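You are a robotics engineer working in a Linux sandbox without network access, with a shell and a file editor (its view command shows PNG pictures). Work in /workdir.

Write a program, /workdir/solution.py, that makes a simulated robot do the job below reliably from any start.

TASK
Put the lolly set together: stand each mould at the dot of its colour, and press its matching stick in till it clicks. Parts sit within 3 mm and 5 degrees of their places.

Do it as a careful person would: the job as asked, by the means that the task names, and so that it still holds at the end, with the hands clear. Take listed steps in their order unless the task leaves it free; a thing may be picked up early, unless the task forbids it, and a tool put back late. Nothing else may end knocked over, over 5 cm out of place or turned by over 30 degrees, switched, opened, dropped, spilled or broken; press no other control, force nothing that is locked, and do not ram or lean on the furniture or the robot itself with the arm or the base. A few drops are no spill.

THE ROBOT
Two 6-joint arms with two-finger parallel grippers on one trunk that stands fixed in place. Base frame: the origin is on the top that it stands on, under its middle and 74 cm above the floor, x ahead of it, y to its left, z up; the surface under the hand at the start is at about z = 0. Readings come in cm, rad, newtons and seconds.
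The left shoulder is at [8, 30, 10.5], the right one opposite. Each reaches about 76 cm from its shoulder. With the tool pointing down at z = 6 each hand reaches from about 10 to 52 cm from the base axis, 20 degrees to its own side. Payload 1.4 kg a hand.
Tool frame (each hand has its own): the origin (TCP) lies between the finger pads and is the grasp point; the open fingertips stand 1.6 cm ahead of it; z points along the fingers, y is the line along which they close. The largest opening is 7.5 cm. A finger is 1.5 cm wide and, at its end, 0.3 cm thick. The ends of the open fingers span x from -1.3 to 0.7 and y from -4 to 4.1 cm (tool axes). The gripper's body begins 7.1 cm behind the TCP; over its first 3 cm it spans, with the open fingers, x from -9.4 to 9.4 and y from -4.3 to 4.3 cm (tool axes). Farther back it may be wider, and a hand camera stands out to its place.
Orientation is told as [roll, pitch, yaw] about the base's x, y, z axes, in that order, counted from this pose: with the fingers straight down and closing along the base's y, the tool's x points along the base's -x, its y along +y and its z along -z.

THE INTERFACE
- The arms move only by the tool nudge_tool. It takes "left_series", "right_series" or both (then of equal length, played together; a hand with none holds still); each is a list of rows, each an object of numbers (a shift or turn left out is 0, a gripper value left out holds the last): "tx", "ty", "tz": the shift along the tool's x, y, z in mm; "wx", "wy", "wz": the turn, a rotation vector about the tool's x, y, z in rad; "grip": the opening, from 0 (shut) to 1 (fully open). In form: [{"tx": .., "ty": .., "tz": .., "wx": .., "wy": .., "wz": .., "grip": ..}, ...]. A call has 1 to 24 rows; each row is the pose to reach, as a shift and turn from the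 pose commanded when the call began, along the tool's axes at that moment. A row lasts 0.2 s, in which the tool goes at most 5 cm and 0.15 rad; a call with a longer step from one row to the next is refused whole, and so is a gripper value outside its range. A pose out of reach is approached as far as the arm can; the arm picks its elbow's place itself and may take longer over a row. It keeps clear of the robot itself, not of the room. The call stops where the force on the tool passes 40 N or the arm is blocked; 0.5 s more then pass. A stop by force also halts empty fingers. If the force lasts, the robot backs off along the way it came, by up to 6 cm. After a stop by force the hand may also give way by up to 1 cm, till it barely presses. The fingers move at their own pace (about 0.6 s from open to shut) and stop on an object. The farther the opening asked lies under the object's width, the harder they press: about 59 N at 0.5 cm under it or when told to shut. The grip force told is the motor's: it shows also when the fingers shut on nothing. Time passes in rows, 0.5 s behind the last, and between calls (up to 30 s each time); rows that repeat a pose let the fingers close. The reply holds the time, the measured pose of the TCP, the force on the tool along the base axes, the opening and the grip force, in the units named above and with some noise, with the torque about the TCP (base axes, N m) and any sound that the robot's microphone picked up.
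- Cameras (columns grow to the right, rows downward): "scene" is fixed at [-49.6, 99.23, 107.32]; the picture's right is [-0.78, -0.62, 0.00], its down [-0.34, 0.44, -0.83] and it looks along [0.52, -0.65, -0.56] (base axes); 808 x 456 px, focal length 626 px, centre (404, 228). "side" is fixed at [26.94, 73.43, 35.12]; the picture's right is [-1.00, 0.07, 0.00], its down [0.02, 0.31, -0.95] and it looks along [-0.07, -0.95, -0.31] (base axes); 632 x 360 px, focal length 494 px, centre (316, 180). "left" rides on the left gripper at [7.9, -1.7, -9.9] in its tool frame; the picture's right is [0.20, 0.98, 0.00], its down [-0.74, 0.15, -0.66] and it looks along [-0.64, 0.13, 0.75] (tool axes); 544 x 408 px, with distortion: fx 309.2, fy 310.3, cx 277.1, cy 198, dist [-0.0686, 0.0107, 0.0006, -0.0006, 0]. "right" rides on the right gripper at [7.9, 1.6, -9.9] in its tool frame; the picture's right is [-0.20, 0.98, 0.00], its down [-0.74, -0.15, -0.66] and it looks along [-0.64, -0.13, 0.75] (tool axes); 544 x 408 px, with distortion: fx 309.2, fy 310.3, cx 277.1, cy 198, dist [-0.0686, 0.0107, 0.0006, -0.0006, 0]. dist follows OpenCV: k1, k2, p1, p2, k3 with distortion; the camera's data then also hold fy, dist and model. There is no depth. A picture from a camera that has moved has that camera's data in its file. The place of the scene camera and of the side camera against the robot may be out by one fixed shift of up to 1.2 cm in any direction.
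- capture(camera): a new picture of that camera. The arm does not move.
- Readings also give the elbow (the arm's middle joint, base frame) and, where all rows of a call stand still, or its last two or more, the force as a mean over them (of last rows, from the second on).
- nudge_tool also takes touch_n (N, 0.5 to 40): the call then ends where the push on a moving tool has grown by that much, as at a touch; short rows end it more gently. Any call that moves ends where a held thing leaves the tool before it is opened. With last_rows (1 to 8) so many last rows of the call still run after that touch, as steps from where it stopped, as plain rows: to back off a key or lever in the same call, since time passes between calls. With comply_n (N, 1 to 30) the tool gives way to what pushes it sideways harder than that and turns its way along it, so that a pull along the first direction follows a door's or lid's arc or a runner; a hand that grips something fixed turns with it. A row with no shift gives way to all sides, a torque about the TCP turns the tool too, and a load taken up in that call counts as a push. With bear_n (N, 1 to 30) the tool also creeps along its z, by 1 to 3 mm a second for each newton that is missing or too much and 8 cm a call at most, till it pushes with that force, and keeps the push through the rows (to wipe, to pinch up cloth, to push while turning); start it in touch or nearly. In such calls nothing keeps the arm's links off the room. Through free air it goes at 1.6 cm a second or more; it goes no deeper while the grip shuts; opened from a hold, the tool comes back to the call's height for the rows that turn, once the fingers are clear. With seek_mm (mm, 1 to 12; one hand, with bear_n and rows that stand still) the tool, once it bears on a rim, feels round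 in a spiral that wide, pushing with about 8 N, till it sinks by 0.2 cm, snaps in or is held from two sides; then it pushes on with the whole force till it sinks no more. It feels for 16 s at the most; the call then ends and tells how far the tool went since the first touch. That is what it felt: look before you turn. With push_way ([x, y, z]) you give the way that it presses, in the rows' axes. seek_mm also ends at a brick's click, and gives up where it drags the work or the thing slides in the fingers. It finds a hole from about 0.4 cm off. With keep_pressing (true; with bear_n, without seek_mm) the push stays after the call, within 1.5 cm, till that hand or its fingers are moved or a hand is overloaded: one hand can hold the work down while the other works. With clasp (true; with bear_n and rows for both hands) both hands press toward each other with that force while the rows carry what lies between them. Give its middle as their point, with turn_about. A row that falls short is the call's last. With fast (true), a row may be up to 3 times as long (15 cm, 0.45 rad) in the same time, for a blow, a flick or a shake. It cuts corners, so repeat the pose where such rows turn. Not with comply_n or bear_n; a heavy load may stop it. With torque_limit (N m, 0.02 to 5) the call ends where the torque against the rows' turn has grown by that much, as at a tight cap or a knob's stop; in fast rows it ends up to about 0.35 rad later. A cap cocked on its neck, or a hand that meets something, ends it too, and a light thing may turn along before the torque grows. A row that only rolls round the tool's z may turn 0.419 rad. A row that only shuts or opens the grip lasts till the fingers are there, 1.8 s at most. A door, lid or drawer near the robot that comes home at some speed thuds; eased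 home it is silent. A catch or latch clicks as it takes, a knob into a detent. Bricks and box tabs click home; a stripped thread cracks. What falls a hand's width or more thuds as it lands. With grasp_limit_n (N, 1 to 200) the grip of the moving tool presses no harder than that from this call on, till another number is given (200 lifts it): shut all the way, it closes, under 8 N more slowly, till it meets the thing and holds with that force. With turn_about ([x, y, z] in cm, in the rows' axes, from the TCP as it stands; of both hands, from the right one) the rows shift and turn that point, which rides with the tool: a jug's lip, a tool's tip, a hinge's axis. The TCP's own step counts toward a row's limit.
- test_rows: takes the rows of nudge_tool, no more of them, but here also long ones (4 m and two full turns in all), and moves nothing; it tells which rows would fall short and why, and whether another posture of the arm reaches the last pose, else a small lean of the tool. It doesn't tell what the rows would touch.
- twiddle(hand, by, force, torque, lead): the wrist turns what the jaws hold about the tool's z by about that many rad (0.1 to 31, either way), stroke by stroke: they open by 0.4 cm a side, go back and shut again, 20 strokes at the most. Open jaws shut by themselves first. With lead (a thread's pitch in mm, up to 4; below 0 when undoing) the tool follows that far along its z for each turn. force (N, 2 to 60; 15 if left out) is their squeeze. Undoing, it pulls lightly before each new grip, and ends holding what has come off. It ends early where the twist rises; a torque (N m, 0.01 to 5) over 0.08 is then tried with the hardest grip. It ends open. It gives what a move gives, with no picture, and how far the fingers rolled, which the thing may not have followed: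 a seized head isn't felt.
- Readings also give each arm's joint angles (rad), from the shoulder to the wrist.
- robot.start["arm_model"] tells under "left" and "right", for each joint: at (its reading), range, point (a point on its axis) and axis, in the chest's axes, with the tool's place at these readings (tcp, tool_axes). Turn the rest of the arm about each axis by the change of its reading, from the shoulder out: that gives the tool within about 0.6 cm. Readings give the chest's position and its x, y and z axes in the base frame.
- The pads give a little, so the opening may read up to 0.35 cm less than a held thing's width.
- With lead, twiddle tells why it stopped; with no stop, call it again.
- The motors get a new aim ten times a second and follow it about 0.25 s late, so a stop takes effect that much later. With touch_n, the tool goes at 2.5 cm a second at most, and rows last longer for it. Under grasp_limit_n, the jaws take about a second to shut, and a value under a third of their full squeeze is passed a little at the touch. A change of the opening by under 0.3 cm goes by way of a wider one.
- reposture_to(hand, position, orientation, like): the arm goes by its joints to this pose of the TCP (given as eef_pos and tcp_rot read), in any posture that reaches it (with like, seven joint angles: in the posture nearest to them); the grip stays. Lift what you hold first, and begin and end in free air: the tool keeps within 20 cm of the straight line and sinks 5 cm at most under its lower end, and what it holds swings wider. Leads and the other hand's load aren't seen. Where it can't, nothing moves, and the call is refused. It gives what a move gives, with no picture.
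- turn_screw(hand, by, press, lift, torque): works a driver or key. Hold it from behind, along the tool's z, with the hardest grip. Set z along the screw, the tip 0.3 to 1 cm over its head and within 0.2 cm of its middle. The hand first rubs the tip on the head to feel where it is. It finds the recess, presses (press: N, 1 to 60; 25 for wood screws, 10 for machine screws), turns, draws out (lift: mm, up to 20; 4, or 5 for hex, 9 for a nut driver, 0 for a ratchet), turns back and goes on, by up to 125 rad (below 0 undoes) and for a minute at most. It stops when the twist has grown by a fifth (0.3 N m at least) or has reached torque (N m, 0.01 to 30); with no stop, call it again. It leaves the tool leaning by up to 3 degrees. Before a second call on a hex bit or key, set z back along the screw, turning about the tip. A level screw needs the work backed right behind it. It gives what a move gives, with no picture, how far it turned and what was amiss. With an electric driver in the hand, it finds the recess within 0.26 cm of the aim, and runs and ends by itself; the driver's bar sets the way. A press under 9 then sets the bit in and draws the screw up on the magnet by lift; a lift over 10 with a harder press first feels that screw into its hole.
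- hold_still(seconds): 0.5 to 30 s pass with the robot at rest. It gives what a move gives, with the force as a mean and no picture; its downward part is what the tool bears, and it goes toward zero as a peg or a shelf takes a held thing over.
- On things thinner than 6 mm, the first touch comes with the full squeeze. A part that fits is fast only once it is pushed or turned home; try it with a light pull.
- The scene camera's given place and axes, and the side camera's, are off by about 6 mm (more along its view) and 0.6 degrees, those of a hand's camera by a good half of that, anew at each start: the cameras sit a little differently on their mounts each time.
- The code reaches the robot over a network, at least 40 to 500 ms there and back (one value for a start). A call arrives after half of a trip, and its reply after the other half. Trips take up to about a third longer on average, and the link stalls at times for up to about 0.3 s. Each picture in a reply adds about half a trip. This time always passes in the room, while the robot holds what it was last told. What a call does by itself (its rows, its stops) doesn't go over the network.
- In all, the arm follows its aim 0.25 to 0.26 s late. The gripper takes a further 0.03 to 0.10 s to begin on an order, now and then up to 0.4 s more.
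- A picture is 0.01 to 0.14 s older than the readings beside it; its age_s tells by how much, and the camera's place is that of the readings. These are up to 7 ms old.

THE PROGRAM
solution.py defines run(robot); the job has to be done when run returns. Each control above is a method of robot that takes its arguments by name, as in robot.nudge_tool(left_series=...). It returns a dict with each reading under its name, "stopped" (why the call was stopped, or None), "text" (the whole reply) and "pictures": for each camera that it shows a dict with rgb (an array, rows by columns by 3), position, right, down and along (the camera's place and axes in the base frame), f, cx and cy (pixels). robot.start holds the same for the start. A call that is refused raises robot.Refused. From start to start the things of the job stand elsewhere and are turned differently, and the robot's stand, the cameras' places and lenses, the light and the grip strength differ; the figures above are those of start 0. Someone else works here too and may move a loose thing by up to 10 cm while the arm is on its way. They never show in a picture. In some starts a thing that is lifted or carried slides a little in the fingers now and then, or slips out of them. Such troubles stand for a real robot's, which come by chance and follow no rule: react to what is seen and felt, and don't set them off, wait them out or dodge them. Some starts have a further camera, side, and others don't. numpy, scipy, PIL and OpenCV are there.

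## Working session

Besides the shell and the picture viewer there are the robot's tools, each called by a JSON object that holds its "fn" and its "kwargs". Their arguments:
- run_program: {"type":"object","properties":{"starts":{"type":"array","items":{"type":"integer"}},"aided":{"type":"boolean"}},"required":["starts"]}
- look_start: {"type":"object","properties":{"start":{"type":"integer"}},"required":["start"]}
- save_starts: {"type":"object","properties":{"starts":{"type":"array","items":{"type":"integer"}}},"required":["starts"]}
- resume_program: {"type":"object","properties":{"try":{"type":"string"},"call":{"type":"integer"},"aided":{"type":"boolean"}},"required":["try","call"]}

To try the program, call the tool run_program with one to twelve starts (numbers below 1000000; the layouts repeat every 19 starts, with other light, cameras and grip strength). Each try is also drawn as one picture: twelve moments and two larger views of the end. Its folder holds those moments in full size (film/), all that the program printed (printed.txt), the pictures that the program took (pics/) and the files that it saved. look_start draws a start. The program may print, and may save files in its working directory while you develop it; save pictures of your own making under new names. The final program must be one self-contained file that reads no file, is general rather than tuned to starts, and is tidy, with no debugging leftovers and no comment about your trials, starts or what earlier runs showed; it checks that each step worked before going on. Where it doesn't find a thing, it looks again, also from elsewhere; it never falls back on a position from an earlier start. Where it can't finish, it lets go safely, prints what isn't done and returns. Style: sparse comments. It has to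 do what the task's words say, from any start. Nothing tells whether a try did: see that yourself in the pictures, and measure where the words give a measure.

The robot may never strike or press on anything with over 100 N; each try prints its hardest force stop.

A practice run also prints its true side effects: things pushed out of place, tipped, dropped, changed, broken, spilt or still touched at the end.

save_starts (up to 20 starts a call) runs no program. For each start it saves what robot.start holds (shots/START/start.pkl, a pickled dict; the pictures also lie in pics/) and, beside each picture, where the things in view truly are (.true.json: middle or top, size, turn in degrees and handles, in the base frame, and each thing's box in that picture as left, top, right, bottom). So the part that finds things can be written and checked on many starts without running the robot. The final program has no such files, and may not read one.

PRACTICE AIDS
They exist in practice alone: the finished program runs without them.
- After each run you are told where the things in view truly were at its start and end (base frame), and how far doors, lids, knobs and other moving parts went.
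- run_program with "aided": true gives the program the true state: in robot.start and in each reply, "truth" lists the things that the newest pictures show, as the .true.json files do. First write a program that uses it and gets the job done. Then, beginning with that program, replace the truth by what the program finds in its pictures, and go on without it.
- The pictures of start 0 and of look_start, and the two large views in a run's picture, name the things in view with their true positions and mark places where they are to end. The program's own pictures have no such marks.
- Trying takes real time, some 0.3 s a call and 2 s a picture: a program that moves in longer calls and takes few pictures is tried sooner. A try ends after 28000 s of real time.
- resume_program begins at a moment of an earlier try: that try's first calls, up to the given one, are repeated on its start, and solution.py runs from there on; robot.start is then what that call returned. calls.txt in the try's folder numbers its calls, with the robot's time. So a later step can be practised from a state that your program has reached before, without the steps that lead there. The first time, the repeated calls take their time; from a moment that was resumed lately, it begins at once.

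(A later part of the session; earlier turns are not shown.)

```bash
cd /workdir/src; wc -l *.py; cat a_geo.py
```

```text
  198 a_geo.py
  375 b_vis.py
  197 c_arm.py
  572 d_job.py
    9 ed.py
  107 z_dev.py
 1458 total
"""Puts the lolly set together. Lengths are in cm, poses are 4x4 matrices.

The left hand picks up a lying mould and hands it to the right, which stands it in its
slot. The right hand then presses in the sticks. All fine moves are steered by fitting
the parts' outlines to the hand cameras' pictures.
"""
from collections import namedtuple
from contextlib import suppress
from itertools import permutations, product

import cv2
import numpy as np
from numpy.linalg import inv, norm
from scipy.spatial.transform import Rotation


# ---------------------------------------------------------------- geometry

UP = np.array([0.0, 0.0, 1.0])
DOWN = np.diag([-1.0, 1.0, -1.0])


def rot(vector):
    return cv2.Rodrigues(np.asarray(vector, float))[0]


def rotvec(R):
    return Rotation.from_matrix(R[:3, :3]).as_rotvec()


def rx(degrees):
    return rot([np.radians(degrees), 0, 0])


def ry(degrees):
    return rot([0, np.radians(degrees), 0])


def rz(degrees):
    return rot([0, 0, np.radians(degrees)])


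def pose(R=None, p=(0, 0, 0)):
    T = np.eye(4)
    if R is not None:
        T[:3, :3] = R
    T[:3, 3] = p
    return T


def shift(x=0.0, y=0.0, z=0.0):
    return pose(None, (x, y, z))


def tool(p, yaw=0.0, lean=0.0):
    return pose(rz(yaw) @ ry(-lean) @ DOWN, p)


def apply(T, points):
    return np.asarray(points, float) @ T[:3, :3].T + T[:3, 3]


def placed(T, solids):
    return [apply(T, P) for P in solids]


def turned(T, R, pivot):
    return pose(R, pivot - R @ pivot) @ T


def between(A, B, t):
    R = A[:3, :3] @ rot(t * rotvec(A[:3, :3].T @ B[:3, :3]))
    return pose(R, (1 - t) * A[:3, 3] + t * B[:3, 3])


def apart(A, B):
    """Distance and angle (degrees) between two poses."""
    return norm(A[:3, 3] - B[:3, 3]), np.degrees(norm(rotvec(A[:3, :3].T @ B[:3, :3])))


def heading(v):
    return np.degrees(np.arctan2(v[1], v[0]))


def tilt(v):
    return np.degrees(np.arccos(np.clip(v[2], -1, 1)))


def onto(a, b):
    """The least rotation that takes direction a to b."""
    axis = np.cross(a, b)
    return rot(axis / (norm(axis) + 1e-12) * np.arctan2(norm(axis), a @ b))


def ring(w, d, z, r=0.0):
    corners = ((1, 1), (-1, 1), (-1, -1), (1, -1))
    arc = np.radians([0, 30, 60, 90] if r else [0])
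    return np.array([[sx * (w / 2 - r) + r * np.cos(a), sy * (d / 2 - r) + r * np.sin(a), z]
                     for k, (sx, sy) in enumerate(corners) for a in arc + k * np.pi / 2])


def block(w, d, z0, z1, r=0.0):
    return np.vstack([ring(w, d, z0, r), ring(w, d, z1, r)])


def filled(solids):
    """Points spread over and through convex solids."""
    return np.vstack([(P[:, None] * t + P * (1 - t)).reshape(-1, 3) for P in solids for t in (0.25, 0.5)])


def loop(corners, gap):
    """Points along a closed polygon, with its direction at each."""
    points, ways = [], []
    for a, e in zip(corners, np.roll(corners, -1, 0) - corners):
        n = max(1, round(norm(e) / gap))
        points += [a + e * (i + 0.5) / n for i in range(n)]
        ways += [e] * n
    return np.array(points), np.array(ways)


# ---------------------------------------------------------------- the set and the hand

# Hue ranges with their least saturation, in pictures balanced on the table's wood.
COLOURS = {'red': [(-25, 17, 0.32), (-25, 10, 0.25)], 'yellow': [(38.5, 68, 0.38), (33, 40, 0.88)],
           'green': [(80, 168, 0.34), (70, 140, 0.2)], 'blue': [(202, 250, 0.42), (215, 270, 0.2)]}
WOOD = np.array([1.0, 0.734, 0.43])

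# A part's frame: x across its width, z up as assembled, origin where cap and mouth meet.
HALF_TURN = pose(rz(180))
SHAPES = {
    'mould': [np.vstack([ring(4.8, 2.6, 0, 0.47), ring(4.16, 2.28, -8.8, 0.5)])],
    'stick': [block(5.2, 3.0, 0, 0.2, 0.18),
              np.vstack([block(2.32, 1.17, 0.2, 4.2, 0.36), ring(2.2, 1.06, 4.4, 0.3),
                         ring(1.98, 0.82, 4.5, 0.18), ring(1.62, 0.46, 4.55)]),
              block(4.2, 2.0, -0.7, 0, 0.3),
              block(1.2, 0.25, -5.75, -0.7)]}
LENGTH = {'mould': 8.8, 'stick': 5.75}
RESTS = {'mould': pose(rx(90), [0, 0, 1.8]), 'stick': shift(z=7.55)}
ATTITUDES = ([rz(yaw) @ rx(tip) for tip in (0, 180) for yaw in range(0, 180, 15)] +
             [rz(yaw) @ rx(tip) @ rz(roll) for tip in (25, 45, 60, 75, 90, 105, 120, 135)
              for yaw in range(0, 360, 15) for roll in (0, 45, 90, 135)])
INNER_RIM = loop(ring(4.37, 2.17, 0, 0.25), 0.1)
RAIL = block(6.4, 3.0, -7.55, -0.75)  # the holder under a stick

# The stand's frame: y along the row of slots, dots towards -x, origin on the table.
PLATE_Z, SEAT_Z, PITCH, DOT_X, DOT_R = 6.3, 9.65, 5.2, -3.48, 0.69
SLOT_YS = PITCH * (np.arange(4) - 1.5)
PLATE = loop(ring(9.0, 23.4, PLATE_Z)[::-1], 0.35)
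HOLE = loop(ring(4.74, 2.62, PLATE_Z), 0.25)
DOT = loop(np.array([rz(-a) @ [DOT_R + 0.01, 0, PLATE_Z] for a in range(0, 360, 18)]), 1.0)

# Sections of a finger: z, front x, back x, inner y, outer y (tool axes, from the pad).
FINGER = [(1.6, 0.64, -0.44, 0.02, 0.29), (0.23, 0.67, -1.65, 0.01, 0.51),
          (-1.17, 0.68, -2.92, 0.09, 0.76), (-3.31, 0.69, -4.83, 0.22, 1.63),
          (-5.38, 0.66, -7.5, 0.34, 2.53), (-6.26, 0.67, -9.0, 0.27, 2.52)]
MOUNTS = {'left': pose(rot(np.radians([-34.33, -27.98, 74.70])), [7.92, -1.58, -9.95]),
          'right': pose(rot(np.radians([-29.50, -36.28, 96.80])), [7.88, 1.68, -9.92])}


def finger_solids(width):
    solids = []
    for side in (1, -1):
        cuts = [np.array([[x, side * (width / 2 + y), z] for x, y in
                          ((front, inner), (front, outer), (back, inner + 0.25), (back, inner))])
                for z, front, back, inner, outer in FINGER]
        solids += [np.vstack(pair) for pair in zip(cuts, cuts[1:])]
    return solids


def hand_solids(width):
    palm = block(6.0, max(width + 5.4, 9.0), -8.0, -6.0) + [-2.25, 0, 0]
    return finger_solids(width) + [palm]


def hand_points(width):
    body = [[x, y, -7.1] for x in np.linspace(-9.4, 9.4, 20) for y in np.linspace(-4.3, 4.3, 10)]
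    return np.vstack([filled(finger_solids(width)), body])


class Relief:
    """The height of solids over the table, widened by a margin."""
    CORNER, CELL, CELLS = np.array([-20, -90]), 0.2, np.array([500, 900])

    def __init__(self, solids, margin, floor):
        heights = np.full(self.CELLS[::-1], floor, np.float32)
        for P in sorted(solids, key=lambda P: P[:, 2].max()):
            cv2.fillConvexPoly(heights, cv2.convexHull(self.cells(P)), max(P[:, 2].max(), floor))
        size = 2 * round(margin / self.CELL) + 1
        self.heights = cv2.dilate(heights, cv2.getStructuringElement(cv2.MORPH_ELLIPSE, (size, size)))

    def cells(self, P):
        return np.clip(np.round((P[:, :2] - self.CORNER) / self.CELL), 0, self.CELLS - 1).astype(np.int32)

    def clearance(self, P):
        u, v = self.cells(P).T
        return (P[:, 2] - self.heights[v, u]).min()
```

```bash
cd /workdir/src; cat b_vis.py
```

```text
# ---------------------------------------------------------------- pictures

def flat(P):
    return P[..., :2] / np.maximum(P[..., 2:], 1e-2)


def hull(P):
    return cv2.convexHull(flat(P).astype(np.float32), returnPoints=False)[:, 0]


def sample(image, uv):
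    uv = uv.astype(np.float32)
    return cv2.remap(image, uv[..., 0], uv[..., 1], cv2.INTER_LINEAR, borderMode=cv2.BORDER_REPLICATE)


def grown(mask, pixels):
    return cv2.dilate(mask.astype(np.uint8), np.ones((2 * pixels + 1,) * 2, np.uint8)) > 0


def centroid(mask):
    m = cv2.moments(mask.astype(np.uint8), True)
    return np.array([m['m10'], m['m01']]) / max(m['m00'], 1)


def colour_balance(picture):
    rgb = np.asarray(picture['rgb'], np.float32) / 255
    hue, sat, val = cv2.split(cv2.cvtColor(rgb, cv2.COLOR_RGB2HSV))
    wood = rgb[(hue > 20) & (hue < 43) & (sat > 0.42) & (sat < 0.72) & (val > 0.4)]
    if len(wood) < 2000:
        return np.ones(3)
    gains = WOOD / np.median(wood / wood[:, :1], axis=0)
    return gains / gains.mean()


class View:
    """One picture, with its camera's pose and the pixels that the hand hides."""

    def __init__(self, picture, gains):
        self.image = (np.asarray(picture['rgb']) * gains).astype(np.float32)
        self.size = self.image.shape[:2]
        self.f = np.array([picture['f'], picture.get('fy', picture['f'])])
        self.c = np.array([picture['cx'], picture['cy']])
        self.dist = np.array(picture.get('dist', np.zeros(5)), float)
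        axes = np.array([picture['right'], picture['down'], picture['along']], float).T
        self.T = pose(Rotation.from_matrix(axes).as_matrix(), picture['position'])
        self.hidden = np.zeros(self.size, bool)
        self.smooth = cv2.GaussianBlur(self.image, (0, 0), 0.7)
        hue, sat, val = cv2.split(cv2.cvtColor(self.smooth / 255, cv2.COLOR_RGB2HSV))
        self.masks = {colour: (sat * val > 0.07) & np.any([((hue - low) % 360 < high - low) & (sat > least)
                                                           for low, high, least in ranges], axis=0)
                      for colour, ranges in COLOURS.items()}

    def pixels(self, P):
        """Projects points given in the camera's frame."""
        x, y = np.moveaxis(flat(P), -1, 0)
        k1, k2, p1, p2, k3 = self.dist
        r2 = np.minimum(x * x + y * y, 2.5)
        g = 1 + r2 * (k1 + r2 * (k2 + r2 * k3))
        return np.stack([x * g + 2 * p1 * x * y + p2 * (r2 + 2 * x * x),
                         y * g + 2 * p2 * x * y + p1 * (r2 + 2 * y * y)], -1) * self.f + self.c

    def project(self, points):
        return self.pixels(apply(inv(self.T), points))

    def ray(self, uv):
        K = np.array([[self.f[0], 0, self.c[0]], [0, self.f[1], self.c[1]], [0, 0, 1]])
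        d = np.append(cv2.undistortPoints(np.array([[uv]], float), K, self.dist), 1)
        return self.T[:3, :3] @ d / norm(d)

    def at_height(self, uv, z):
        d = self.ray(uv)
        return self.T[:3, 3] + d * (z - self.T[2, 3]) / min(d[2], -0.02)

    def cover(self, solids):
        """The pixels that convex solids cover."""
        mask = np.zeros(self.size, np.uint8)
        t = np.arange(4)[None, :, None] / 4
        for P in placed(inv(self.T), solids):
            if P[:, 2].min() > 0.5:
                H = P[hull(P)]
                rim = (H[:, None] * (1 - t) + np.roll(H, -1, 0)[:, None] * t).reshape(-1, 3)
                corners = np.round(np.clip(self.pixels(rim), -3000, 3000) * 8).astype(np.int32)
                cv2.fillPoly(mask, [corners], 1, cv2.LINE_8, 3)
        return mask > 0

    def hiding(self, solids, margin=3):
        return self.hidden | grown(self.cover(solids), margin)

    def shows(self, uv, hidden):
        u, v = np.round(np.clip(uv, -10, 1e4)).astype(int).T
        ok = (u >= 4) & (u < self.size[1] - 4) & (v >= 4) & (v < self.size[0] - 4)
        ok[ok] = ~hidden[v[ok], u[ok]]
        return ok

    def blobs(self, colour, hidden, least=12):
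        mask = (self.masks[colour] & ~hidden).astype(np.uint8)
        for operation in (cv2.MORPH_OPEN, cv2.MORPH_CLOSE):
            mask = cv2.morphologyEx(mask, operation, np.ones((3, 3)))
        n, labels, stats, _ = cv2.connectedComponentsWithStats(mask)
        return [labels == i for i in range(1, n) if stats[i, cv2.CC_STAT_AREA] >= least]

    def outline(self, solids, T):
        """Points and directions along the silhouette, in the solids' own frame."""
        C = inv(self.T) @ T
        rims = [P[hull(apply(C, P))] for P in solids]
        polygons = [flat(apply(C, R)) * self.f for R in rims]
        points, ways = [], []
        for R, polygon in zip(rims, polygons):
            sides = norm(np.roll(polygon, -1, 0) - polygon, axis=1)
            run = np.append(0, np.cumsum(sides))
            at = np.arange(1.5, run[-1], max(3.0, run[-1] / 400))
            k = np.searchsorted(run, at) - 1
            D = (np.roll(R, -1, 0) - R)[k]
            P = R[k] + D * ((at - run[k]) / sides[k])[:, None]
            q = flat(apply(C, P)) * self.f
            free = np.ones(len(P), bool)
            for other in polygons:
                if other is not polygon:
                    e = np.roll(other, -1, 0) - other
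                    n = np.c_[e[:, 1], -e[:, 0]] / (norm(e, axis=1)[:, None] + 1e-9)
                    free &= (q @ n.T - (other * n).sum(1)).max(1) > 1.0
            points.append(P[free])
            ways.append(D[free])
        return np.vstack(points), np.vstack(ways)

    def edges_near(self, uv, n, reach, mask):
        """Offsets along n to where the mask ends or, with no mask, the picture darkens."""
        t = np.arange(-reach - 3, reach + 3.01, 0.5)
        at = uv[:, None] + t[None, :, None] * n[:, None]
        aside = np.c_[-n[:, 1], n[:, 0]][:, None]
        profile = sum(sample(self.image, at + k * aside) for k in (-1, 0, 1)) / 3
        step = profile[:, :-3] - profile[:, 3:]
        t = (t[:-3] + t[3:]) / 2
        strength = norm(step, axis=2) / 1.7
        if mask is None:
            strength, gate = strength * (step.sum(2) > 0), 1
        else:
            m = np.pad(sample(mask.astype(np.float32), at), ((0, 0), (4, 4)), mode='edge')
            gate = (0.5 + 0.5 * np.maximum(m[:, :-11], m[:, 2:-9])) * (1 - m[:, 10:-1])
        peak = np.zeros(strength.shape, bool)
        peak[:, 2:-2] = (strength[:, 2:-2] >= strength[:, 1:-3]) & (strength[:, 2:-2] > strength[:, 3:-1])
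        score = np.sqrt(strength) * gate * peak * np.exp(-0.5 * (t / reach) ** 2) * (abs(t) <= reach + 0.5)
        i, k = np.arange(len(uv)), np.clip(score.argmax(1), 2, len(t) - 3)
        a, b, c = strength[i, k - 2], strength[i, k], strength[i, k + 2]
        offset = t[k] + np.clip(0.5 * (a - c) / np.minimum(a - 2 * b + c, -1e-6), -0.5, 0.5)
        return offset, (score[i, k] > 1.5) & (b > 7)

    def align(self, T, prior, sigma, P, targets, n, scale):
        """Robust Gauss-Newton steps that bring model points P onto their target edges."""
        sigma = np.append(sigma[:3], np.radians(sigma[3:]))
        for _ in range(3):
            C = inv(self.T) @ T
            X = apply(C, P)
            uv = self.pixels(X)
            miss = ((uv - targets) * n).sum(1)
            G = np.stack([((self.pixels(X + 1e-4 * C[:3, k]) - uv) * n).sum(1) / 1e-4 for k in range(3)], 1)
            J = np.c_[G, np.cross(P, G)]
            weight = 0.5 / (1 + (miss / scale) ** 2) ** 2
            off = inv(prior) @ T
            pull = np.append(off[:3, 3], rotvec(off)) / sigma ** 2
            d = -np.linalg.solve(J.T @ (J * weight[:, None]) + np.diag(sigma ** -2.0), J.T @ (weight * miss) + pull)
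            T = T @ pose(rot(d[3:]), d[:3])
        return T, ((self.project(apply(T, P)) - targets) * n).sum(1)

    def fit(self, edges, prior, sigma, start=None, reaches=(12, 8, 5, 3, 2)):
        """Fits a pose to the picture; gives it with the share of the edges in view that agree.

        edges(T) lists (points, directions, colour mask, hidden pixels); sigma is the
        prior's spread along and about its own axes, in cm and degrees.
        """
        T = prior if start is None else start
        for reach in reaches:
            found, seen = [], 0
            for P, D, mask, hidden in edges(T):
                uv = self.project(apply(T, P))
                e = self.project(apply(T, P + 1e-3 * D)) - uv
                n = np.c_[e[:, 1], -e[:, 0]] / (norm(e, axis=1)[:, None] + 1e-12)
                k = self.shows(uv, hidden)
                if k.any():
                    offset, ok = self.edges_near(uv[k], n[k], reach, mask)
                    found.append(np.c_[P[k], uv[k] + offset[:, None] * n[k], n[k]][ok])
                    seen += k.sum()
            if seen < 25:
                return T, 0.0
            F = np.vstack(found)
            T, miss = self.align(T, prior, sigma, F[:, :3], F[:, 3:5], F[:, 5:], 0.7 * reach)
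        return T, (abs(miss) < 1.0).sum() / seen


def fit_mount(view, side, width):
    """Where the camera sits on the hand, from the outline of the open fingers."""
    s = view.smooth
    dark = (s.max(2) < 95) & (s[..., 0] > s[..., 2] - 4) & (np.ptp(s, axis=2) < 30)
    fingers = finger_solids(width)

    def edges(T):
        P, D = view.outline(fingers, T)
        k = (P[:, 2] > -5.3) & (view.project(apply(T, P))[:, 1] < 300)
        return [(P[k], D[k], dark, view.hidden)]

    T, share = view.fit(edges, view.T @ inv(MOUNTS[side]), [0.35] * 3 + [0.3] * 3, reaches=(24, 16, 10, 6, 3, 2))
    return inv(T) @ view.T, share


def fit_part(view, kind, colour, prior, sigma, hidden, floor=-9.0, **options):
    """Fits a part's silhouette, and a mould's inner rim, leaving out what lies under the floor height."""

    def edges(T):
        P, D = view.outline(SHAPES[kind], T)
        k = apply(T, P)[:, 2] > floor
        groups = [(P[k], D[k], view.masks[colour], hidden)]
        eye = apply(inv(T), view.T[:3, 3])
        if kind == 'mould' and eye[2] > 1:
            P, D = INNER_RIM
            k = (np.cross(D, UP) * (eye - P)).sum(1) > 0.15 * norm(D, axis=1) * norm(eye)
            groups.append((P[k], D[k], None, hidden))
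        return groups

    return view.fit(edges, prior, sigma, **options)


def in_holder(kind, T):
    return kind == 'stick' and tilt(T[:3, 2]) < 25


def silhouette(view, kind, T):
    return view.cover(placed(T, SHAPES[kind][:2 if in_holder(kind, T) else None]))


def overlap(a, b):
    return np.count_nonzero(a & b) / max(np.count_nonzero(a | b), 1)


def middle(kind, T):
    return apply(T, [0, 0, -4.4 if kind == 'mould' else 0.8])


def centred(view, kind, T, blob, hidden, level=False):
    """Shifts a pose, level or across the view, till its silhouette sits on the blob."""
    aim = centroid(blob)
    for i in range(3):
        p = middle(kind, T)
        uv = view.project(p)
        if i:
            uv = uv + aim - centroid(cover)
        else:
            uv = aim
        q = view.at_height(uv, p[2]) if level else view.T[:3, 3] + view.ray(uv) * norm(p - view.T[:3, 3])
        T = shift(*(q - p)) @ T
        cover = silhouette(view, kind, T) & ~hidden
        if not cover.any():
            break
    return T, overlap(cover, blob)


def on_table(p):
    return 5 < p[0] < 55 and -66 < p[1] < 44


def refit(view, kind, colour, guess, blob, hidden, spread=2.5):
    """Fits a pose to a blob; the score, up to 1, weighs both its edges and its area."""
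    upright = abs(guess[:3, :3].T @ UP)
    floor = guess[2, 3] - 0.7 if in_holder(kind, guess) else -9
    if kind == 'mould' and tilt(guess[:3, 2]) < 25 and abs(guess[2, 3] - SEAT_Z - 1) < 2:
        floor = PLATE_Z
    T, share = fit_part(view, kind, colour, guess, [1.0] * 3 + list(spread + 8 * upright), hidden, floor)
    return T, share * overlap(silhouette(view, kind, T) & ~hidden, blob)


def best_of(fits):
    return max(fits, key=lambda fit: fit[1], default=(None, 0.0))


def find_part(view, kind, colour, hidden):
    """The best pose in the picture for a part that rests as it was laid out."""
    fits = []
    for blob in view.blobs(colour, hidden, 40):
        T, _ = centred(view, kind, RESTS[kind], blob, hidden, True)
        if on_table(middle(kind, T)) and 0.25 < blob.sum() / (silhouette(view, kind, T).sum() + 1) < 2.5:
            guesses = [centred(view, kind, pose(rz(yaw)) @ RESTS[kind], blob, hidden, True)
                       for yaw in range(0, 360, 15)]
            fits += [refit(view, kind, colour, guess, blob, hidden)
                     for guess, match in sorted(guesses, key=lambda g: -g[1])[:5] if match > 0.5]
    return best_of(fits)


def track_part(view, kind, colour, T, hidden):
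    """A part's pose near the one last seen."""
    near = grown(silhouette(view, kind, T), 6)
    blobs = [blob for blob in view.blobs(colour, hidden, 40) if (blob & near).any()]
    if not blobs:
        return None, 0.0
    blob = np.any(blobs, axis=0)
    guesses = T, centred(view, kind, T, blob, hidden)[0]
    return best_of(refit(view, kind, colour, guess, blob, hidden) for guess in guesses)


def crossing(sights):
    """The point nearest to the rays through the blobs' middles."""
    rays = [(view.T[:3, 3], view.ray(centroid(blob))) for view, blob, _ in sights]
    across = [np.eye(3) - np.outer(d, d) for _, d in rays]
    return np.linalg.solve(sum(across), sum(A @ eye for A, (eye, _) in zip(across, rays)))


def solve_part(sights, kind, colour):
    """A part's pose, however it lies, from sights of it (view, blob, hidden) from several sides."""
    centre = crossing(sights)
    guesses = [pose(R, centre - R @ middle(kind, np.eye(4))) for R in ATTITUDES]
    for n, keep in zip(range(1, len(sights) + 1), (120, 24, 12)):
        guesses.sort(key=lambda T: -sum(centred(view, kind, T, *rest)[1] for view, *rest in sights[:n]))
        del guesses[keep:]
    fits = []
    for T in guesses:
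        for spread in (8, 1):
            scores = []
            for view, blob, hidden in sights[::-1]:
                T, score = refit(view, kind, colour, centred(view, kind, T, blob, hidden)[0], blob, hidden, spread)
                scores.append(score)
        fits.append((T, np.mean(scores)))
    return best_of(fits)


def find_dots(view):
    dots = []
    for colour in COLOURS:
        for blob in view.blobs(colour, view.hidden):
            uv = centroid(blob)
            p = view.at_height(uv, PLATE_Z)
            expected = cv2.contourArea(view.project(DOT[0] + p * [1, 1, 0]).astype(np.float32))
            if 0.55 < blob.sum() / (expected + 1e-6) < 1.8:
                dots.append((colour, p, uv))
    return dots


def stand_guesses(view, slots):
    """Poses of the stand that its dots suggest, each with the slots by colour and the dots used."""
    dots, guesses = find_dots(view), []
    for (ca, a, _), (cb, b, _) in permutations(dots, 2):
        ya, yb = (slots[ca], slots[cb]) if slots else SLOT_YS[[0, 3]]
        if ca == cb or yb < ya or not 0.8 < norm(b - a) / (yb - ya) < 1.25:
            continue
        T = pose(rz(heading(b - a) - 90), (a + b) / 2) @ shift(-DOT_X, -(ya + yb) / 2, -PLATE_Z)
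        used = {}
        for y in SLOT_YS:
            spot = a + (b - a) * (y - ya) / (yb - ya)
            used.update({c: (y, uv) for c, p, uv in dots
                         if norm(p - spot) < 0.9 and (not slots or slots[c] == y)})
        if slots or len({y for y, _ in used.values()}) == 4:
            guesses.append((T, slots or {c: y for c, (y, _) in used.items()}, list(used.values())))
    return sorted(guesses, key=lambda guess: -len(guess[2]))[:4]


def fit_stand(view, prior, slots, seated, hidden, dots):
    """Fits the stand's plate, holes and dots, and the parts seated in it (solids by colour)."""
    sigma, start = [3, 3, 1.5, 3, 3, 8], prior
    if dots:
        P = np.repeat([[DOT_X, y, PLATE_Z] for y, _ in dots], 2, 0)
        targets = np.repeat([uv for _, uv in dots], 2, 0)
        start, _ = view.align(prior, prior, sigma, P, targets, np.tile(np.eye(2), (len(dots), 1)), 30)

    def edges(T):
        behind = hidden | grown(view.cover(placed(T, sum(seated.values(), []))), 4)
        groups = [(*PLATE, None, behind)]
        for colour, y in slots.items():
            groups.append((HOLE[0] + [0, y, 0], HOLE[1], None, behind))
            groups.append((DOT[0] + [DOT_X, y, 0], DOT[1], view.masks[colour], behind))
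        for colour, solids in seated.items():
            P, D = (part[::3] for part in view.outline(solids, T))
            k = P[:, 2] > PLATE_Z + 0.3
            groups.append((P[k], D[k], view.masks[colour], hidden))
        return groups

    return view.fit(edges, prior, sigma, start, (12, 8, 5, 3, 2) if dots else (20, 12, 8, 5, 3, 2))
```

```bash
cd /workdir/src; cat c_arm.py
```

```text
# ---------------------------------------------------------------- arms

class Setback(Exception):
    """A step did not come off."""


class OutOfReach(Setback):
    pass


class Chain:
    """An arm's kinematics, to tell which poses it reaches."""
    JOINTS = [0, 1, 3, 4, 5, 6]

    def __init__(self, model, chest):
        self.at = np.array(model['at'])[self.JOINTS]
        self.limits = np.array(model['range'])[self.JOINTS]
        self.points = np.array(model['point'])[self.JOINTS] + chest
        axes = np.array(model['axis'], float)[self.JOINTS]
        self.axes = axes / norm(axes, axis=1)[:, None]
        self.tool = pose(Rotation.from_matrix(np.array(model['tool_axes']).T).as_matrix(), model['tcp'] + chest)

    def forward(self, q):
        T, points, axes = np.eye(4), [], []
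        for angle, point, axis in zip(q - self.at, self.points, self.axes):
            points.append(apply(T, point))
            axes.append(T[:3, :3] @ axis)
            T = T @ turned(np.eye(4), rot(axis * angle), point)
        T = T @ self.tool
        return T, np.hstack([np.cross(axes, T[:3, 3] - points), axes]).T

    def solve(self, T, margin=0.04):
        q, weight = np.append(self.at[:5], 0), np.array([1, 1, 1, 20, 20, 20])
        q[0] += np.radians(heading(T[:3, 3] - self.points[0]) - heading(self.tool[:3, 3] - self.points[0]))
        for _ in range(40):
            F, J = self.forward(q)
            miss = np.append(T[:3, 3] - F[:3, 3], rotvec(T[:3, :3] @ F[:3, :3].T)) * weight
            if norm(miss) < 0.02:
                return q
            J = J * weight[:, None]
            d = np.linalg.solve(J.T @ J + 0.5 * np.eye(6), J.T @ miss)
            last = q
            q = np.clip(q + d * min(1, 0.5 / abs(d).max()), self.limits[:, 0] + margin, self.limits[:, 1] - margin)
            if abs(q - last).max() < 1e-4:
                break
        return None


class Arm:
    def __init__(self, robot, side, readings):
        self.robot, self.side, self.readings = robot, side, readings
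        self.chain = Chain(readings['arm_model'][side], np.array(readings['chest position'], float))
        self.base = self.chain.points[0] * [1, 1, 0]
        self.mount, self.calibrated = MOUNTS[side], False
        self.gains = colour_balance(readings['pictures'][side])
        self.bend = np.eye(4)  # the hand's true attitude against the one read
        self.aim = self.read()
        self.load, self.held_width = None, 0.0  # the load is (kind, colour, its pose in the tool)
        self.clicked, self.dropped_at = False, None

    def read(self):
        R = Rotation.from_euler('xyz', self.readings[self.side + '_tcp_rot']).as_matrix()
        return pose(R @ DOWN, self.readings[self.side + '_eef_pos'])

    @property
    def pose(self):
        return self.read() @ self.bend

    @property
    def width(self):
        return self.readings[self.side + '_gripper_width']

    @property
    def joints(self):
        return np.array(self.readings[self.side + '_joint angles'])[Chain.JOINTS]

    def points(self):
        """Points on the hand and its load, in the tool's frame."""
        load = [filled(placed(self.load[2], SHAPES[self.load[0]]))] if self.load else []
        return np.vstack([hand_points(self.width)] + load)

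    def calibrate(self, picture):
        if not self.calibrated and self.width > 7:
            mount, share = fit_mount(View(picture, self.gains), self.side, self.width)
            if share > 0.5:
                self.mount, self.calibrated = mount, True

    def look(self):
        picture = self.robot.capture(camera=self.side)['pictures'][self.side]
        self.calibrate(picture)
        view = View(picture, self.gains)
        view.T = self.pose @ self.mount
        view.hidden = view.hiding(placed(self.pose, hand_solids(self.width)), 2)
        return view

    def level(self, view, T):
        """Corrects the hand's attitude by T, a pose seen to be tilted but known to be level."""
        before = self.pose
        fix = turned(np.eye(4), onto(T[:3, 2], UP), before[:3, 3])
        self.bend = inv(self.read()) @ fix @ before
        view.T = fix @ view.T
        return fix @ T

    def reaches(self, T):
        return self.chain.solve(T @ inv(self.bend)) is not None

    def leaning(self, T, pivot=None, most=60):
        """T, leant outwards about the pivot as little as the wrist's range allows."""
        out = (T[:3, 3] - self.base) * [1, 1, 0]
        axis = np.cross(out / norm(out), UP)
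        for lean in np.radians([a for a in (*range(12), *range(12, 61, 3)) if a <= most]):
            L = turned(T, rot(axis * lean), T[:3, 3] if pivot is None else pivot)
            if self.reaches(L):
                return L
        raise OutOfReach(f'the {self.side} hand cannot reach {np.round(T[:3, 3])}')

    def route(self, goal):
        """Poses on the way to the goal by the joints, which keeps the wrist in its range."""
        start, end = self.joints, self.chain.solve(goal @ inv(self.bend))
        if end is None:
            raise OutOfReach(f'the {self.side} hand cannot reach {np.round(goal[:3, 3])}')
        distance, angle = apart(self.pose, goal)
        steps = np.linspace(0, 1, int(max(distance / 3, angle / 14, abs(end - start).max() / 0.4)) + 2)
        return [self.chain.forward(start + t * (end - start))[0] @ self.bend for t in steps]

    def play(self, aims, grip=None):
        """Sends commanded poses as rows; false if the arm fell short."""
        for first in range(0, len(aims), 24):
            rows = []
            for T in aims[first:first + 24]:
                D = inv(self.aim) @ T
                values = np.append(10 * D[:3, 3], rotvec(D)).tolist()
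                rows.append(dict(zip(('tx', 'ty', 'tz', 'wx', 'wy', 'wz'), values)))
                if grip is not None:
                    rows[-1]['grip'] = float(np.clip(grip / 7.5, 0, 1))
            reply = self.robot.nudge_tool(**{self.side + '_series': rows})
            self.readings.update(reply)
            short = reply['stopped'] or 'out of reach' in reply['text']
            self.aim = self.read() if short else T
            self.clicked |= 'snap' in reply['text'] or 'click' in reply['text']
            if self.load and self.width < self.held_width / 2 - 0.2:
                self.load, self.dropped_at = None, self.pose[:3, 3]
                raise Setback(f'a part has slipped out of the {self.side} hand')
            if reply['stopped']:
                raise Setback(f'the {self.side} arm was stopped: {reply["stopped"]}')
            if short:
                return False
        return True

    def line(self, start, end, step):
        distance, angle = apart(start, end)
        n = int(max(1, np.ceil(distance / step), np.ceil(angle / 7)))
        return [between(start, end, (i + 1) / n) for i in range(n)]

    def move(self, *goals, step=3.0, grip=None):
        aims = [self.aim]
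        for goal in goals:
            aims += self.line(aims[-1], goal @ inv(self.bend), step)
        self.play(aims[1:] + aims[-1:], grip)
        distance, angle = apart(self.pose, goals[-1])
        if distance > 3 or angle > 10:
            raise Setback(f'the {self.side} hand did not arrive')

    def nudge(self, goal, firm=1.0):
        """Moves by what is missing to the goal, which takes up the arm's sag and lag."""
        now, target = self.read(), goal @ inv(self.bend)
        most = firm * np.array([0.5, 0.5, 0.9])
        lead = np.clip(self.aim[:3, 3] - now[:3, 3], -most, most)
        twist = np.clip(rotvec(self.aim[:3, :3] @ now[:3, :3].T), -0.03 * firm, 0.03 * firm)
        aim = pose(rot(twist) @ target[:3, :3], target[:3, 3] + lead)
        return self.play(self.line(self.aim, aim, 1.0) + [aim])

    def reach_to(self, goal):
        if apart(self.pose, goal)[0] > 1:
            self.move(goal, step=1.5)
        for _ in range(3):
            distance, angle = apart(self.pose, goal)
            if distance < 0.15 and angle < 1 or not self.nudge(goal):
                break

    def open(self, width):
        self.load = None
        self.play([self.aim] * 4, width)

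    def take(self, kind, colour, T, girth):
        """Shuts the fingers on a part at T, which squares it between the pads."""
        grip, opening = inv(self.pose) @ T, self.width
        across = max(grip[:3, :2].T, key=lambda axis: abs(axis[1]))
        grip = pose(onto(across, np.array([0, np.sign(across[1]), 0]))) @ grip
        grip[1, 3] = 0
        self.play([self.aim] * 5, 0)
        if not girth - 0.9 < self.width < girth + 0.4:
            self.open(opening)
            raise Setback(f'the {self.side} hand missed the {colour} {kind}')
        self.load, self.held_width = (kind, colour, grip), self.width
```

```bash
cd /workdir/src; sed -n 1,300p d_job.py
```

```text
# ---------------------------------------------------------------- grips

Grip = namedtuple('Grip', 'arm tool opening girth')  # tool is the tool's pose in the part's frame

TOP_GRIP = {'mould': tool([0, 0, -0.3], 0, 10), 'stick': tool([0, 0, 2.9], 0, 15)}
SIDE_GRIP_HEIGHTS = {'mould': (-6.6, -7.6, -5.6, -4.0, -2.5, -1.2), 'stick': (-3.4, -4.4, 2.6)}


def gripped_solid(kind, grip):
    return next(P for P in SHAPES[kind][::-1] if P[:, 2].min() < grip[2, 3] < P[:, 2].max())


def girth(kind, grip):
    return np.ptp(gripped_solid(kind, grip) @ grip[:3, 1])


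def from_top(grip):
    return grip[2, 2] < -0.75 and grip[2, 3] > -2 and abs(grip[1, 1]) > 0.7


def leaves_top_free(kind, grip):
    return grip[2, 3] < (-5.0 if kind == 'mould' else -2.6) and grip[2, 0] < -0.6 and grip[2, 2] > -0.2


def grips(kind, T):
    """Ways to grip a part at T, each with a cost."""
    if tilt(T[:3, 2]) < 40:
        for flip, lean in product((np.eye(4), HALF_TURN), (0, 10, -8)):
            yield flip @ TOP_GRIP[kind] @ pose(ry(-lean)), abs(lean) / 20
        return
    lowest = apply(T, np.vstack(SHAPES[kind]))[:, 2].min()
    for across in (T[:3, 0], -T[:3, 0], T[:3, 1], -T[:3, 1]):
        if abs(across[2]) > 0.72:
            continue
        down = across * across[2] - UP
        down /= norm(down)
        R = np.c_[np.cross(across, down), across, down]
        for rank, height in enumerate(SIDE_GRIP_HEIGHTS[kind]):
            p = apply(T, [0, 0, height])
            back = max(0.5, lowest + 2.05 - p[2])
            for lean in (15, 0, 30, 45, -15) if back < 1.3 else ():
                yield inv(T) @ pose(R @ ry(-lean), p - back * down), 0.2 * rank + abs(lean - 15) / 40 + abs(across[2])


# ---------------------------------------------------------------- the job

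PARKED = {'left': tool([24, 32, 18], -20), 'right': tool([22, -34, 18], 20)}
SURVEY = {'left': [(35, 18, -80), (35, 6, -80)], 'right': [(34, -16, 0), (36, -45, -70), (36, -45, 0)]}
SEARCH_SPOTS = list(product((18, 32, 44), range(-56, 33, 14)))
MEETING_POINT = [24, -1, 17]
SPARE_SPOTS = [(19, 0), (19, 10), (19, -10)]


class Job:
    def __init__(self, robot):
        self.robot = robot
        readings = dict(robot.start)
        self.left, self.right = self.arms = [Arm(robot, side, readings) for side in ('left', 'right')]
        self.parts = {}  # poses of loose parts, by (kind, colour)
        self.last_seen = {}
        self.rails = {}
        self.fitted = set()
        self.stand = self.slots = None
        self.setbacks = 0

    # ---- what is known

    def seat(self, colour):
        return self.stand @ shift(0, self.slots[colour], SEAT_Z)

    def known(self):
        return {**self.parts, **{key: self.seat(key[1]) for key in self.fitted}}

    def solids(self, keep):
        return [P for key, T in self.known().items() if keep(*key) for P in placed(T, SHAPES[key[0]])]

    def obstacles(self, but=None):
        stand = [] if self.stand is None else [apply(self.stand, block(9.4, 23.6, 0, PLATE_Z))]
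        return self.solids(lambda *key: key != but) + stand + list(self.rails.values())

    def others(self, view, kind, colour):
        """Pixels to ignore when looking for a part: the hand, and its like-coloured mate and dot."""
        solids = self.solids(lambda k, c: c == colour and k != kind)
        if self.stand is not None:
            solids.append(apply(self.stand, DOT[0] + [DOT_X, self.slots[colour], 0]))
        return view.hiding(solids)

    def note(self, kind, colour, T):
        self.parts[kind, colour] = T
        self.last_seen[kind, colour] = middle(kind, T)
        if in_holder(kind, T) and T[2, 3] < SEAT_Z - 0.7:
            self.rails[colour] = apply(T, RAIL)

    # ---- looking

    def see_stand(self, arm, view):
        hidden, seated = view.hidden, {}
        if arm.load:
            kind, _, held = arm.load
            hidden = view.hiding(placed(arm.pose @ held, SHAPES[kind]), 4)
        for kind, colour in self.fitted:
            seated.setdefault(colour, []).extend(placed(shift(0, self.slots[colour], SEAT_Z), SHAPES[kind][:2]))
        guesses = stand_guesses(view, self.slots)
        if self.slots:
            guesses = guesses[:1] + [(self.stand, self.slots, ())]
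        fits = [(*fit_stand(view, T, slots, seated, hidden, dots), slots) for T, slots, dots in guesses]
        T, share, slots = max(fits, key=lambda fit: fit[1], default=(None, 0, None))
        if share < 0.5 or tilt(T[:3, 2]) > 10:
            return False
        self.stand, self.slots = arm.level(view, T), slots
        return True

    def see_part(self, view, kind, colour, near=0.5, anew=0.7):
        """Updates a part's pose if it fits the picture well enough near its last place, or anew."""
        hidden, score = self.others(view, kind, colour), 0
        if (kind, colour) in self.parts:
            T, score = track_part(view, kind, colour, self.parts[kind, colour], hidden)
        if score < near:
            T, score = find_part(view, kind, colour, hidden)
            if score < anew:
                return False
        self.note(kind, colour, T)
        return True

    def see_load(self, arm, view, floor=-9.0, fresh=False):
        """Measures how the held part sits in the fingers; the last measure stays unless it has slid."""
        kind, colour, held = arm.load
        closing, loose = abs(held[1, :3]) > 0.7, 3 if fresh else 1
        sigma = np.append(np.where(closing, 0.01 * loose, 0.6), np.where(closing, 6.0, 0.15 * loose))
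        before, hidden = arm.pose @ held, self.others(view, kind, colour)
        T, share = fit_part(view, kind, colour, before, sigma, hidden, floor, reaches=(20, 12, 8, 5, 3, 2))
        if share < 0.5:
            slid = [arm.pose @ pose(ry(angle), [x, 0, z]) @ held
                    for angle, x, z in product(range(-40, 41, 8), (-1, 0, 1), (-1, 0, 1))]
            seen = view.masks[colour] & ~hidden
            slid.sort(key=lambda S: -overlap(view.cover(placed(S, SHAPES[kind])) & ~hidden, seen))
            T, share = best_of([(T, share)] + [fit_part(view, kind, colour, S, sigma, hidden, floor) for S in slid[:4]])
        if share < 0.35:
            raise Setback(f'the {colour} {kind} is not seen in the hand')
        rim, tip = ring(4.8, 2.6, 0), np.array([[0, 0, -LENGTH[kind]]])
        rim_moved, tip_moved = (norm(view.project(apply(T, P)) - view.project(apply(before, P)), axis=1).mean()
                                for P in (rim, tip))
        tip_shows = apply(T, tip)[0, 2] > floor + 0.1 and view.shows(view.project(apply(T, tip)), hidden)[0]
        if fresh or rim_moved > 2 or tip_shows and tip_moved > 1:
            arm.load = kind, colour, inv(arm.pose) @ T
        return arm.pose @ arm.load[2]

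    def look_at(self, arm, spot, yaw):
        """Takes a picture with the spot just over the fingers."""
        goal = tool([*spot[:2], 23 if arm.load else 18], yaw) @ shift(x=6)
        for _ in range(2):
            camera = arm.leaning(goal) @ arm.mount
            sight = camera[:3, :3] @ [0, -0.3, 1]
            seen = camera[:3, 3] + sight * (spot[2] - camera[2, 3]) / min(sight[2], -0.4)
            goal = shift(*(spot - seen)[:2]) @ goal
        self.travel(arm, arm.leaning(goal))
        return arm.look()

    def lookouts(self, arm, spot, turns):
        """Pictures of a spot from the sides that the arm reaches."""
        for turn in turns:
            try:
                yield self.look_at(arm, spot, heading(spot - arm.base) + turn + 7 * (self.setbacks % 3))
            except OutOfReach:
                pass

    def sweep(self, first, arms):
        """Pictures of the whole table, beginning around a given spot."""
        spots = sorted((np.array([x, y, 2.0]) for x, y in SEARCH_SPOTS), key=lambda spot: norm(spot - first))
        for spot, turns in [(first * [1, 1, 0] + 2 * UP, (0, -60, 60))] + [(s, (t,)) for t in (0, -60, 60) for s in spots]:
            arm = min(arms, key=lambda arm: abs(norm(spot - arm.base) - 30) + 100 * (norm(spot - arm.base) < 20))
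            for view in self.lookouts(arm, spot, turns):
                yield arm, view

    def survey(self):
        for arm in self.arms:
            arm.calibrate(self.robot.start['pictures'][arm.side])
            arm.move(arm.leaning(shift(z=18 - arm.pose[2, 3]) @ arm.pose))
        for arm, kind in zip(self.arms, SHAPES):
            for x, y, yaw in SURVEY[arm.side]:
                view = self.look_at(arm, np.array([x, y, 3.0]), yaw)
                if arm is self.right and self.stand is None:
                    self.see_stand(arm, view)
                for colour in COLOURS:
                    if (kind, colour) not in self.parts:
                        self.last_seen[kind, colour] = np.array([x, y, 0.0])
                        self.see_part(view, kind, colour, anew=0.55)
        if self.stand is None:
            self.find_stand()

    def find_stand(self):
        first = np.array([*SURVEY['right'][0][:2], 0]) if self.stand is None else self.stand[:3, 3]
        for arm, view in self.sweep(first, [self.right]):
            if self.see_stand(arm, view):
                return view
        raise Setback('the stand is not found')

    def view_slot(self, colour):
        view = self.look_at(self.right, self.seat(colour)[:3, 3] - 2 * UP, self.facing())
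        if not self.see_stand(self.right, view):
            self.find_stand()
            view = self.look_at(self.right, self.seat(colour)[:3, 3] - 2 * UP, self.facing())
            self.see_stand(self.right, view)
        return view

    def facing(self):
        """The yaw that faces the row of slots from the right arm's side."""
        across = self.stand[:3, 0]
        return heading(across * np.sign(across @ (self.stand[:3, 3] - self.right.base)))

    def sights(self, arm, view, kind, colour):
        """The blobs in a picture that could be a lost part."""
        self.see_stand(arm, view)
        hidden, mate = self.others(view, kind, colour), 'stick' if kind == 'mould' else 'mould'
        if (mate, colour) in self.known():
            T, score = track_part(view, mate, colour, self.known()[mate, colour], view.hidden)
            if score > 0.35:
                hidden = hidden | view.hiding(placed(T, SHAPES[mate]))
        return [(view, blob, hidden) for blob in sorted(view.blobs(colour, hidden, 150), key=lambda b: -b.sum())
                if on_table(view.at_height(centroid(blob), 3))]

    def study(self, arm, kind, colour, spot):
        """Looks at a spot from several sides for a lost part."""
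        found = []
        for view in self.lookouts(arm, spot, (-50, 50, 0)):
            sights = self.sights(arm, view, kind, colour)
            found += sorted(sights, key=lambda s: norm(centroid(s[1]) - view.project(spot)) / s[1].sum() ** 0.5)[:1]
        T, score = solve_part(found, kind, colour) if len(found) > 1 else (None, 0)
        if score > 0.55 and on_table(middle(kind, T)):
            self.note(kind, colour, T)
        return (kind, colour) in self.parts

    def search(self, kind, colour):
        studied = []
        for arm, view in self.sweep(self.last_seen[kind, colour], self.arms):
            for _, blob, _ in self.sights(arm, view, kind, colour):
                spot = view.at_height(centroid(blob), 3)
                if sum(norm(spot - other) < 5 for other in studied) < 2:
                    studied.append(spot)
                    if self.study(arm, kind, colour, spot):
                        return
        raise Setback(f'the {colour} {kind} is not found')

    # ---- moving about

    def travel(self, arm, goal, opening=None, alone=True):
        """Goes up, across and down, clear of all known things and of the other hand."""
        other = self.left if arm is self.right else self.right
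        route = arm.route(goal)
        if alone and min(norm((T - other.pose)[:2, 3]) for T in route) < 28:
            self.park(other)
        relief, points = Relief(self.obstacles(), 2.0, 3.5), arm.points()
        height = max(T[2, 3] + 1.2 - relief.clearance(apply(T, points)) for T in route)
        way = []
        for T in route:
            with suppress(OutOfReach):
                way.append(arm.leaning(shift(z=height - T[2, 3]) @ T) if T[2, 3] < height else T)
        arm.move(*way, goal, grip=opening)

    def park(self, arm):
        goal = arm.leaning(shift(z=5 if arm.load else 0) @ PARKED[arm.side])
        if apart(arm.pose, goal)[0] > 3:
            self.travel(arm, goal, alone=False)

    def either_way(self, arm, T, grip):
        """Of a part's two like poses, the one that the arm grips with the least turn of its wrist."""
        out = T[:3, 3] - arm.base
        return min((T, T @ HALF_TURN), key=lambda P: (P @ grip)[:3, 0] @ out)

    # ---- fetching

    def plan_grip(self, kind, colour):
        """The best grip that an arm reaches and that has room for the fingers."""
        T, options = self.parts[kind, colour], []
        floor = apply(T, np.vstack(SHAPES[kind]))[:, 2].min()
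        for margin, tight in ((0.4, 0), (0, 1.5)):
            relief = Relief(self.obstacles((kind, colour)), margin, floor)
            for grip, cost in grips(kind, T):
                size, G = girth(kind, grip), T @ grip
                own = [apply(T, P) for P in SHAPES[kind] if P is not gripped_solid(kind, grip)]
                room = 9 if from_top(grip) else Relief(own, 0.2, -9).clearance(apply(G, hand_points(size)))
                for rank, spare in enumerate((2.6, 1.6, 0.8)):
                    clear = min(room, relief.clearance(apply(G, hand_points(size + spare))))
                    for arm in self.arms if clear > -0.7 else ():
                        direct = from_top(grip) if arm is self.right else leaves_top_free(kind, grip)
                        twist = 1 + G[:3, 0] @ (G[:3, 3] - arm.base) / norm(G[:3, 3] - arm.base)
                        total = cost + tight + 0.3 * rank + 3 * max(0, 0.1 - clear) + 0.2 * twist + 2 * (not direct)
                        options.append((total, Grip(arm, grip, size + spare, size)))
        for _, grip in sorted(options, key=lambda option: option[0]):
            with suppress(OutOfReach):
                if all(grip.arm.reaches(T @ grip.tool @ pose(rz(turn))) for turn in (-5, 5)):
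                    grip.arm.leaning(shift(z=7) @ T @ grip.tool, most=20)
                    return grip
        raise Setback(f'there is no way to grip the {colour} {kind}')

    def watch(self, arm, kind, colour):
        """Looks again at the part to pick and at its neighbours; gives how far it has moved."""
        view, before = arm.look(), self.parts[kind, colour]
        if not self.see_part(view, kind, colour):
            del self.parts[kind, colour]
```

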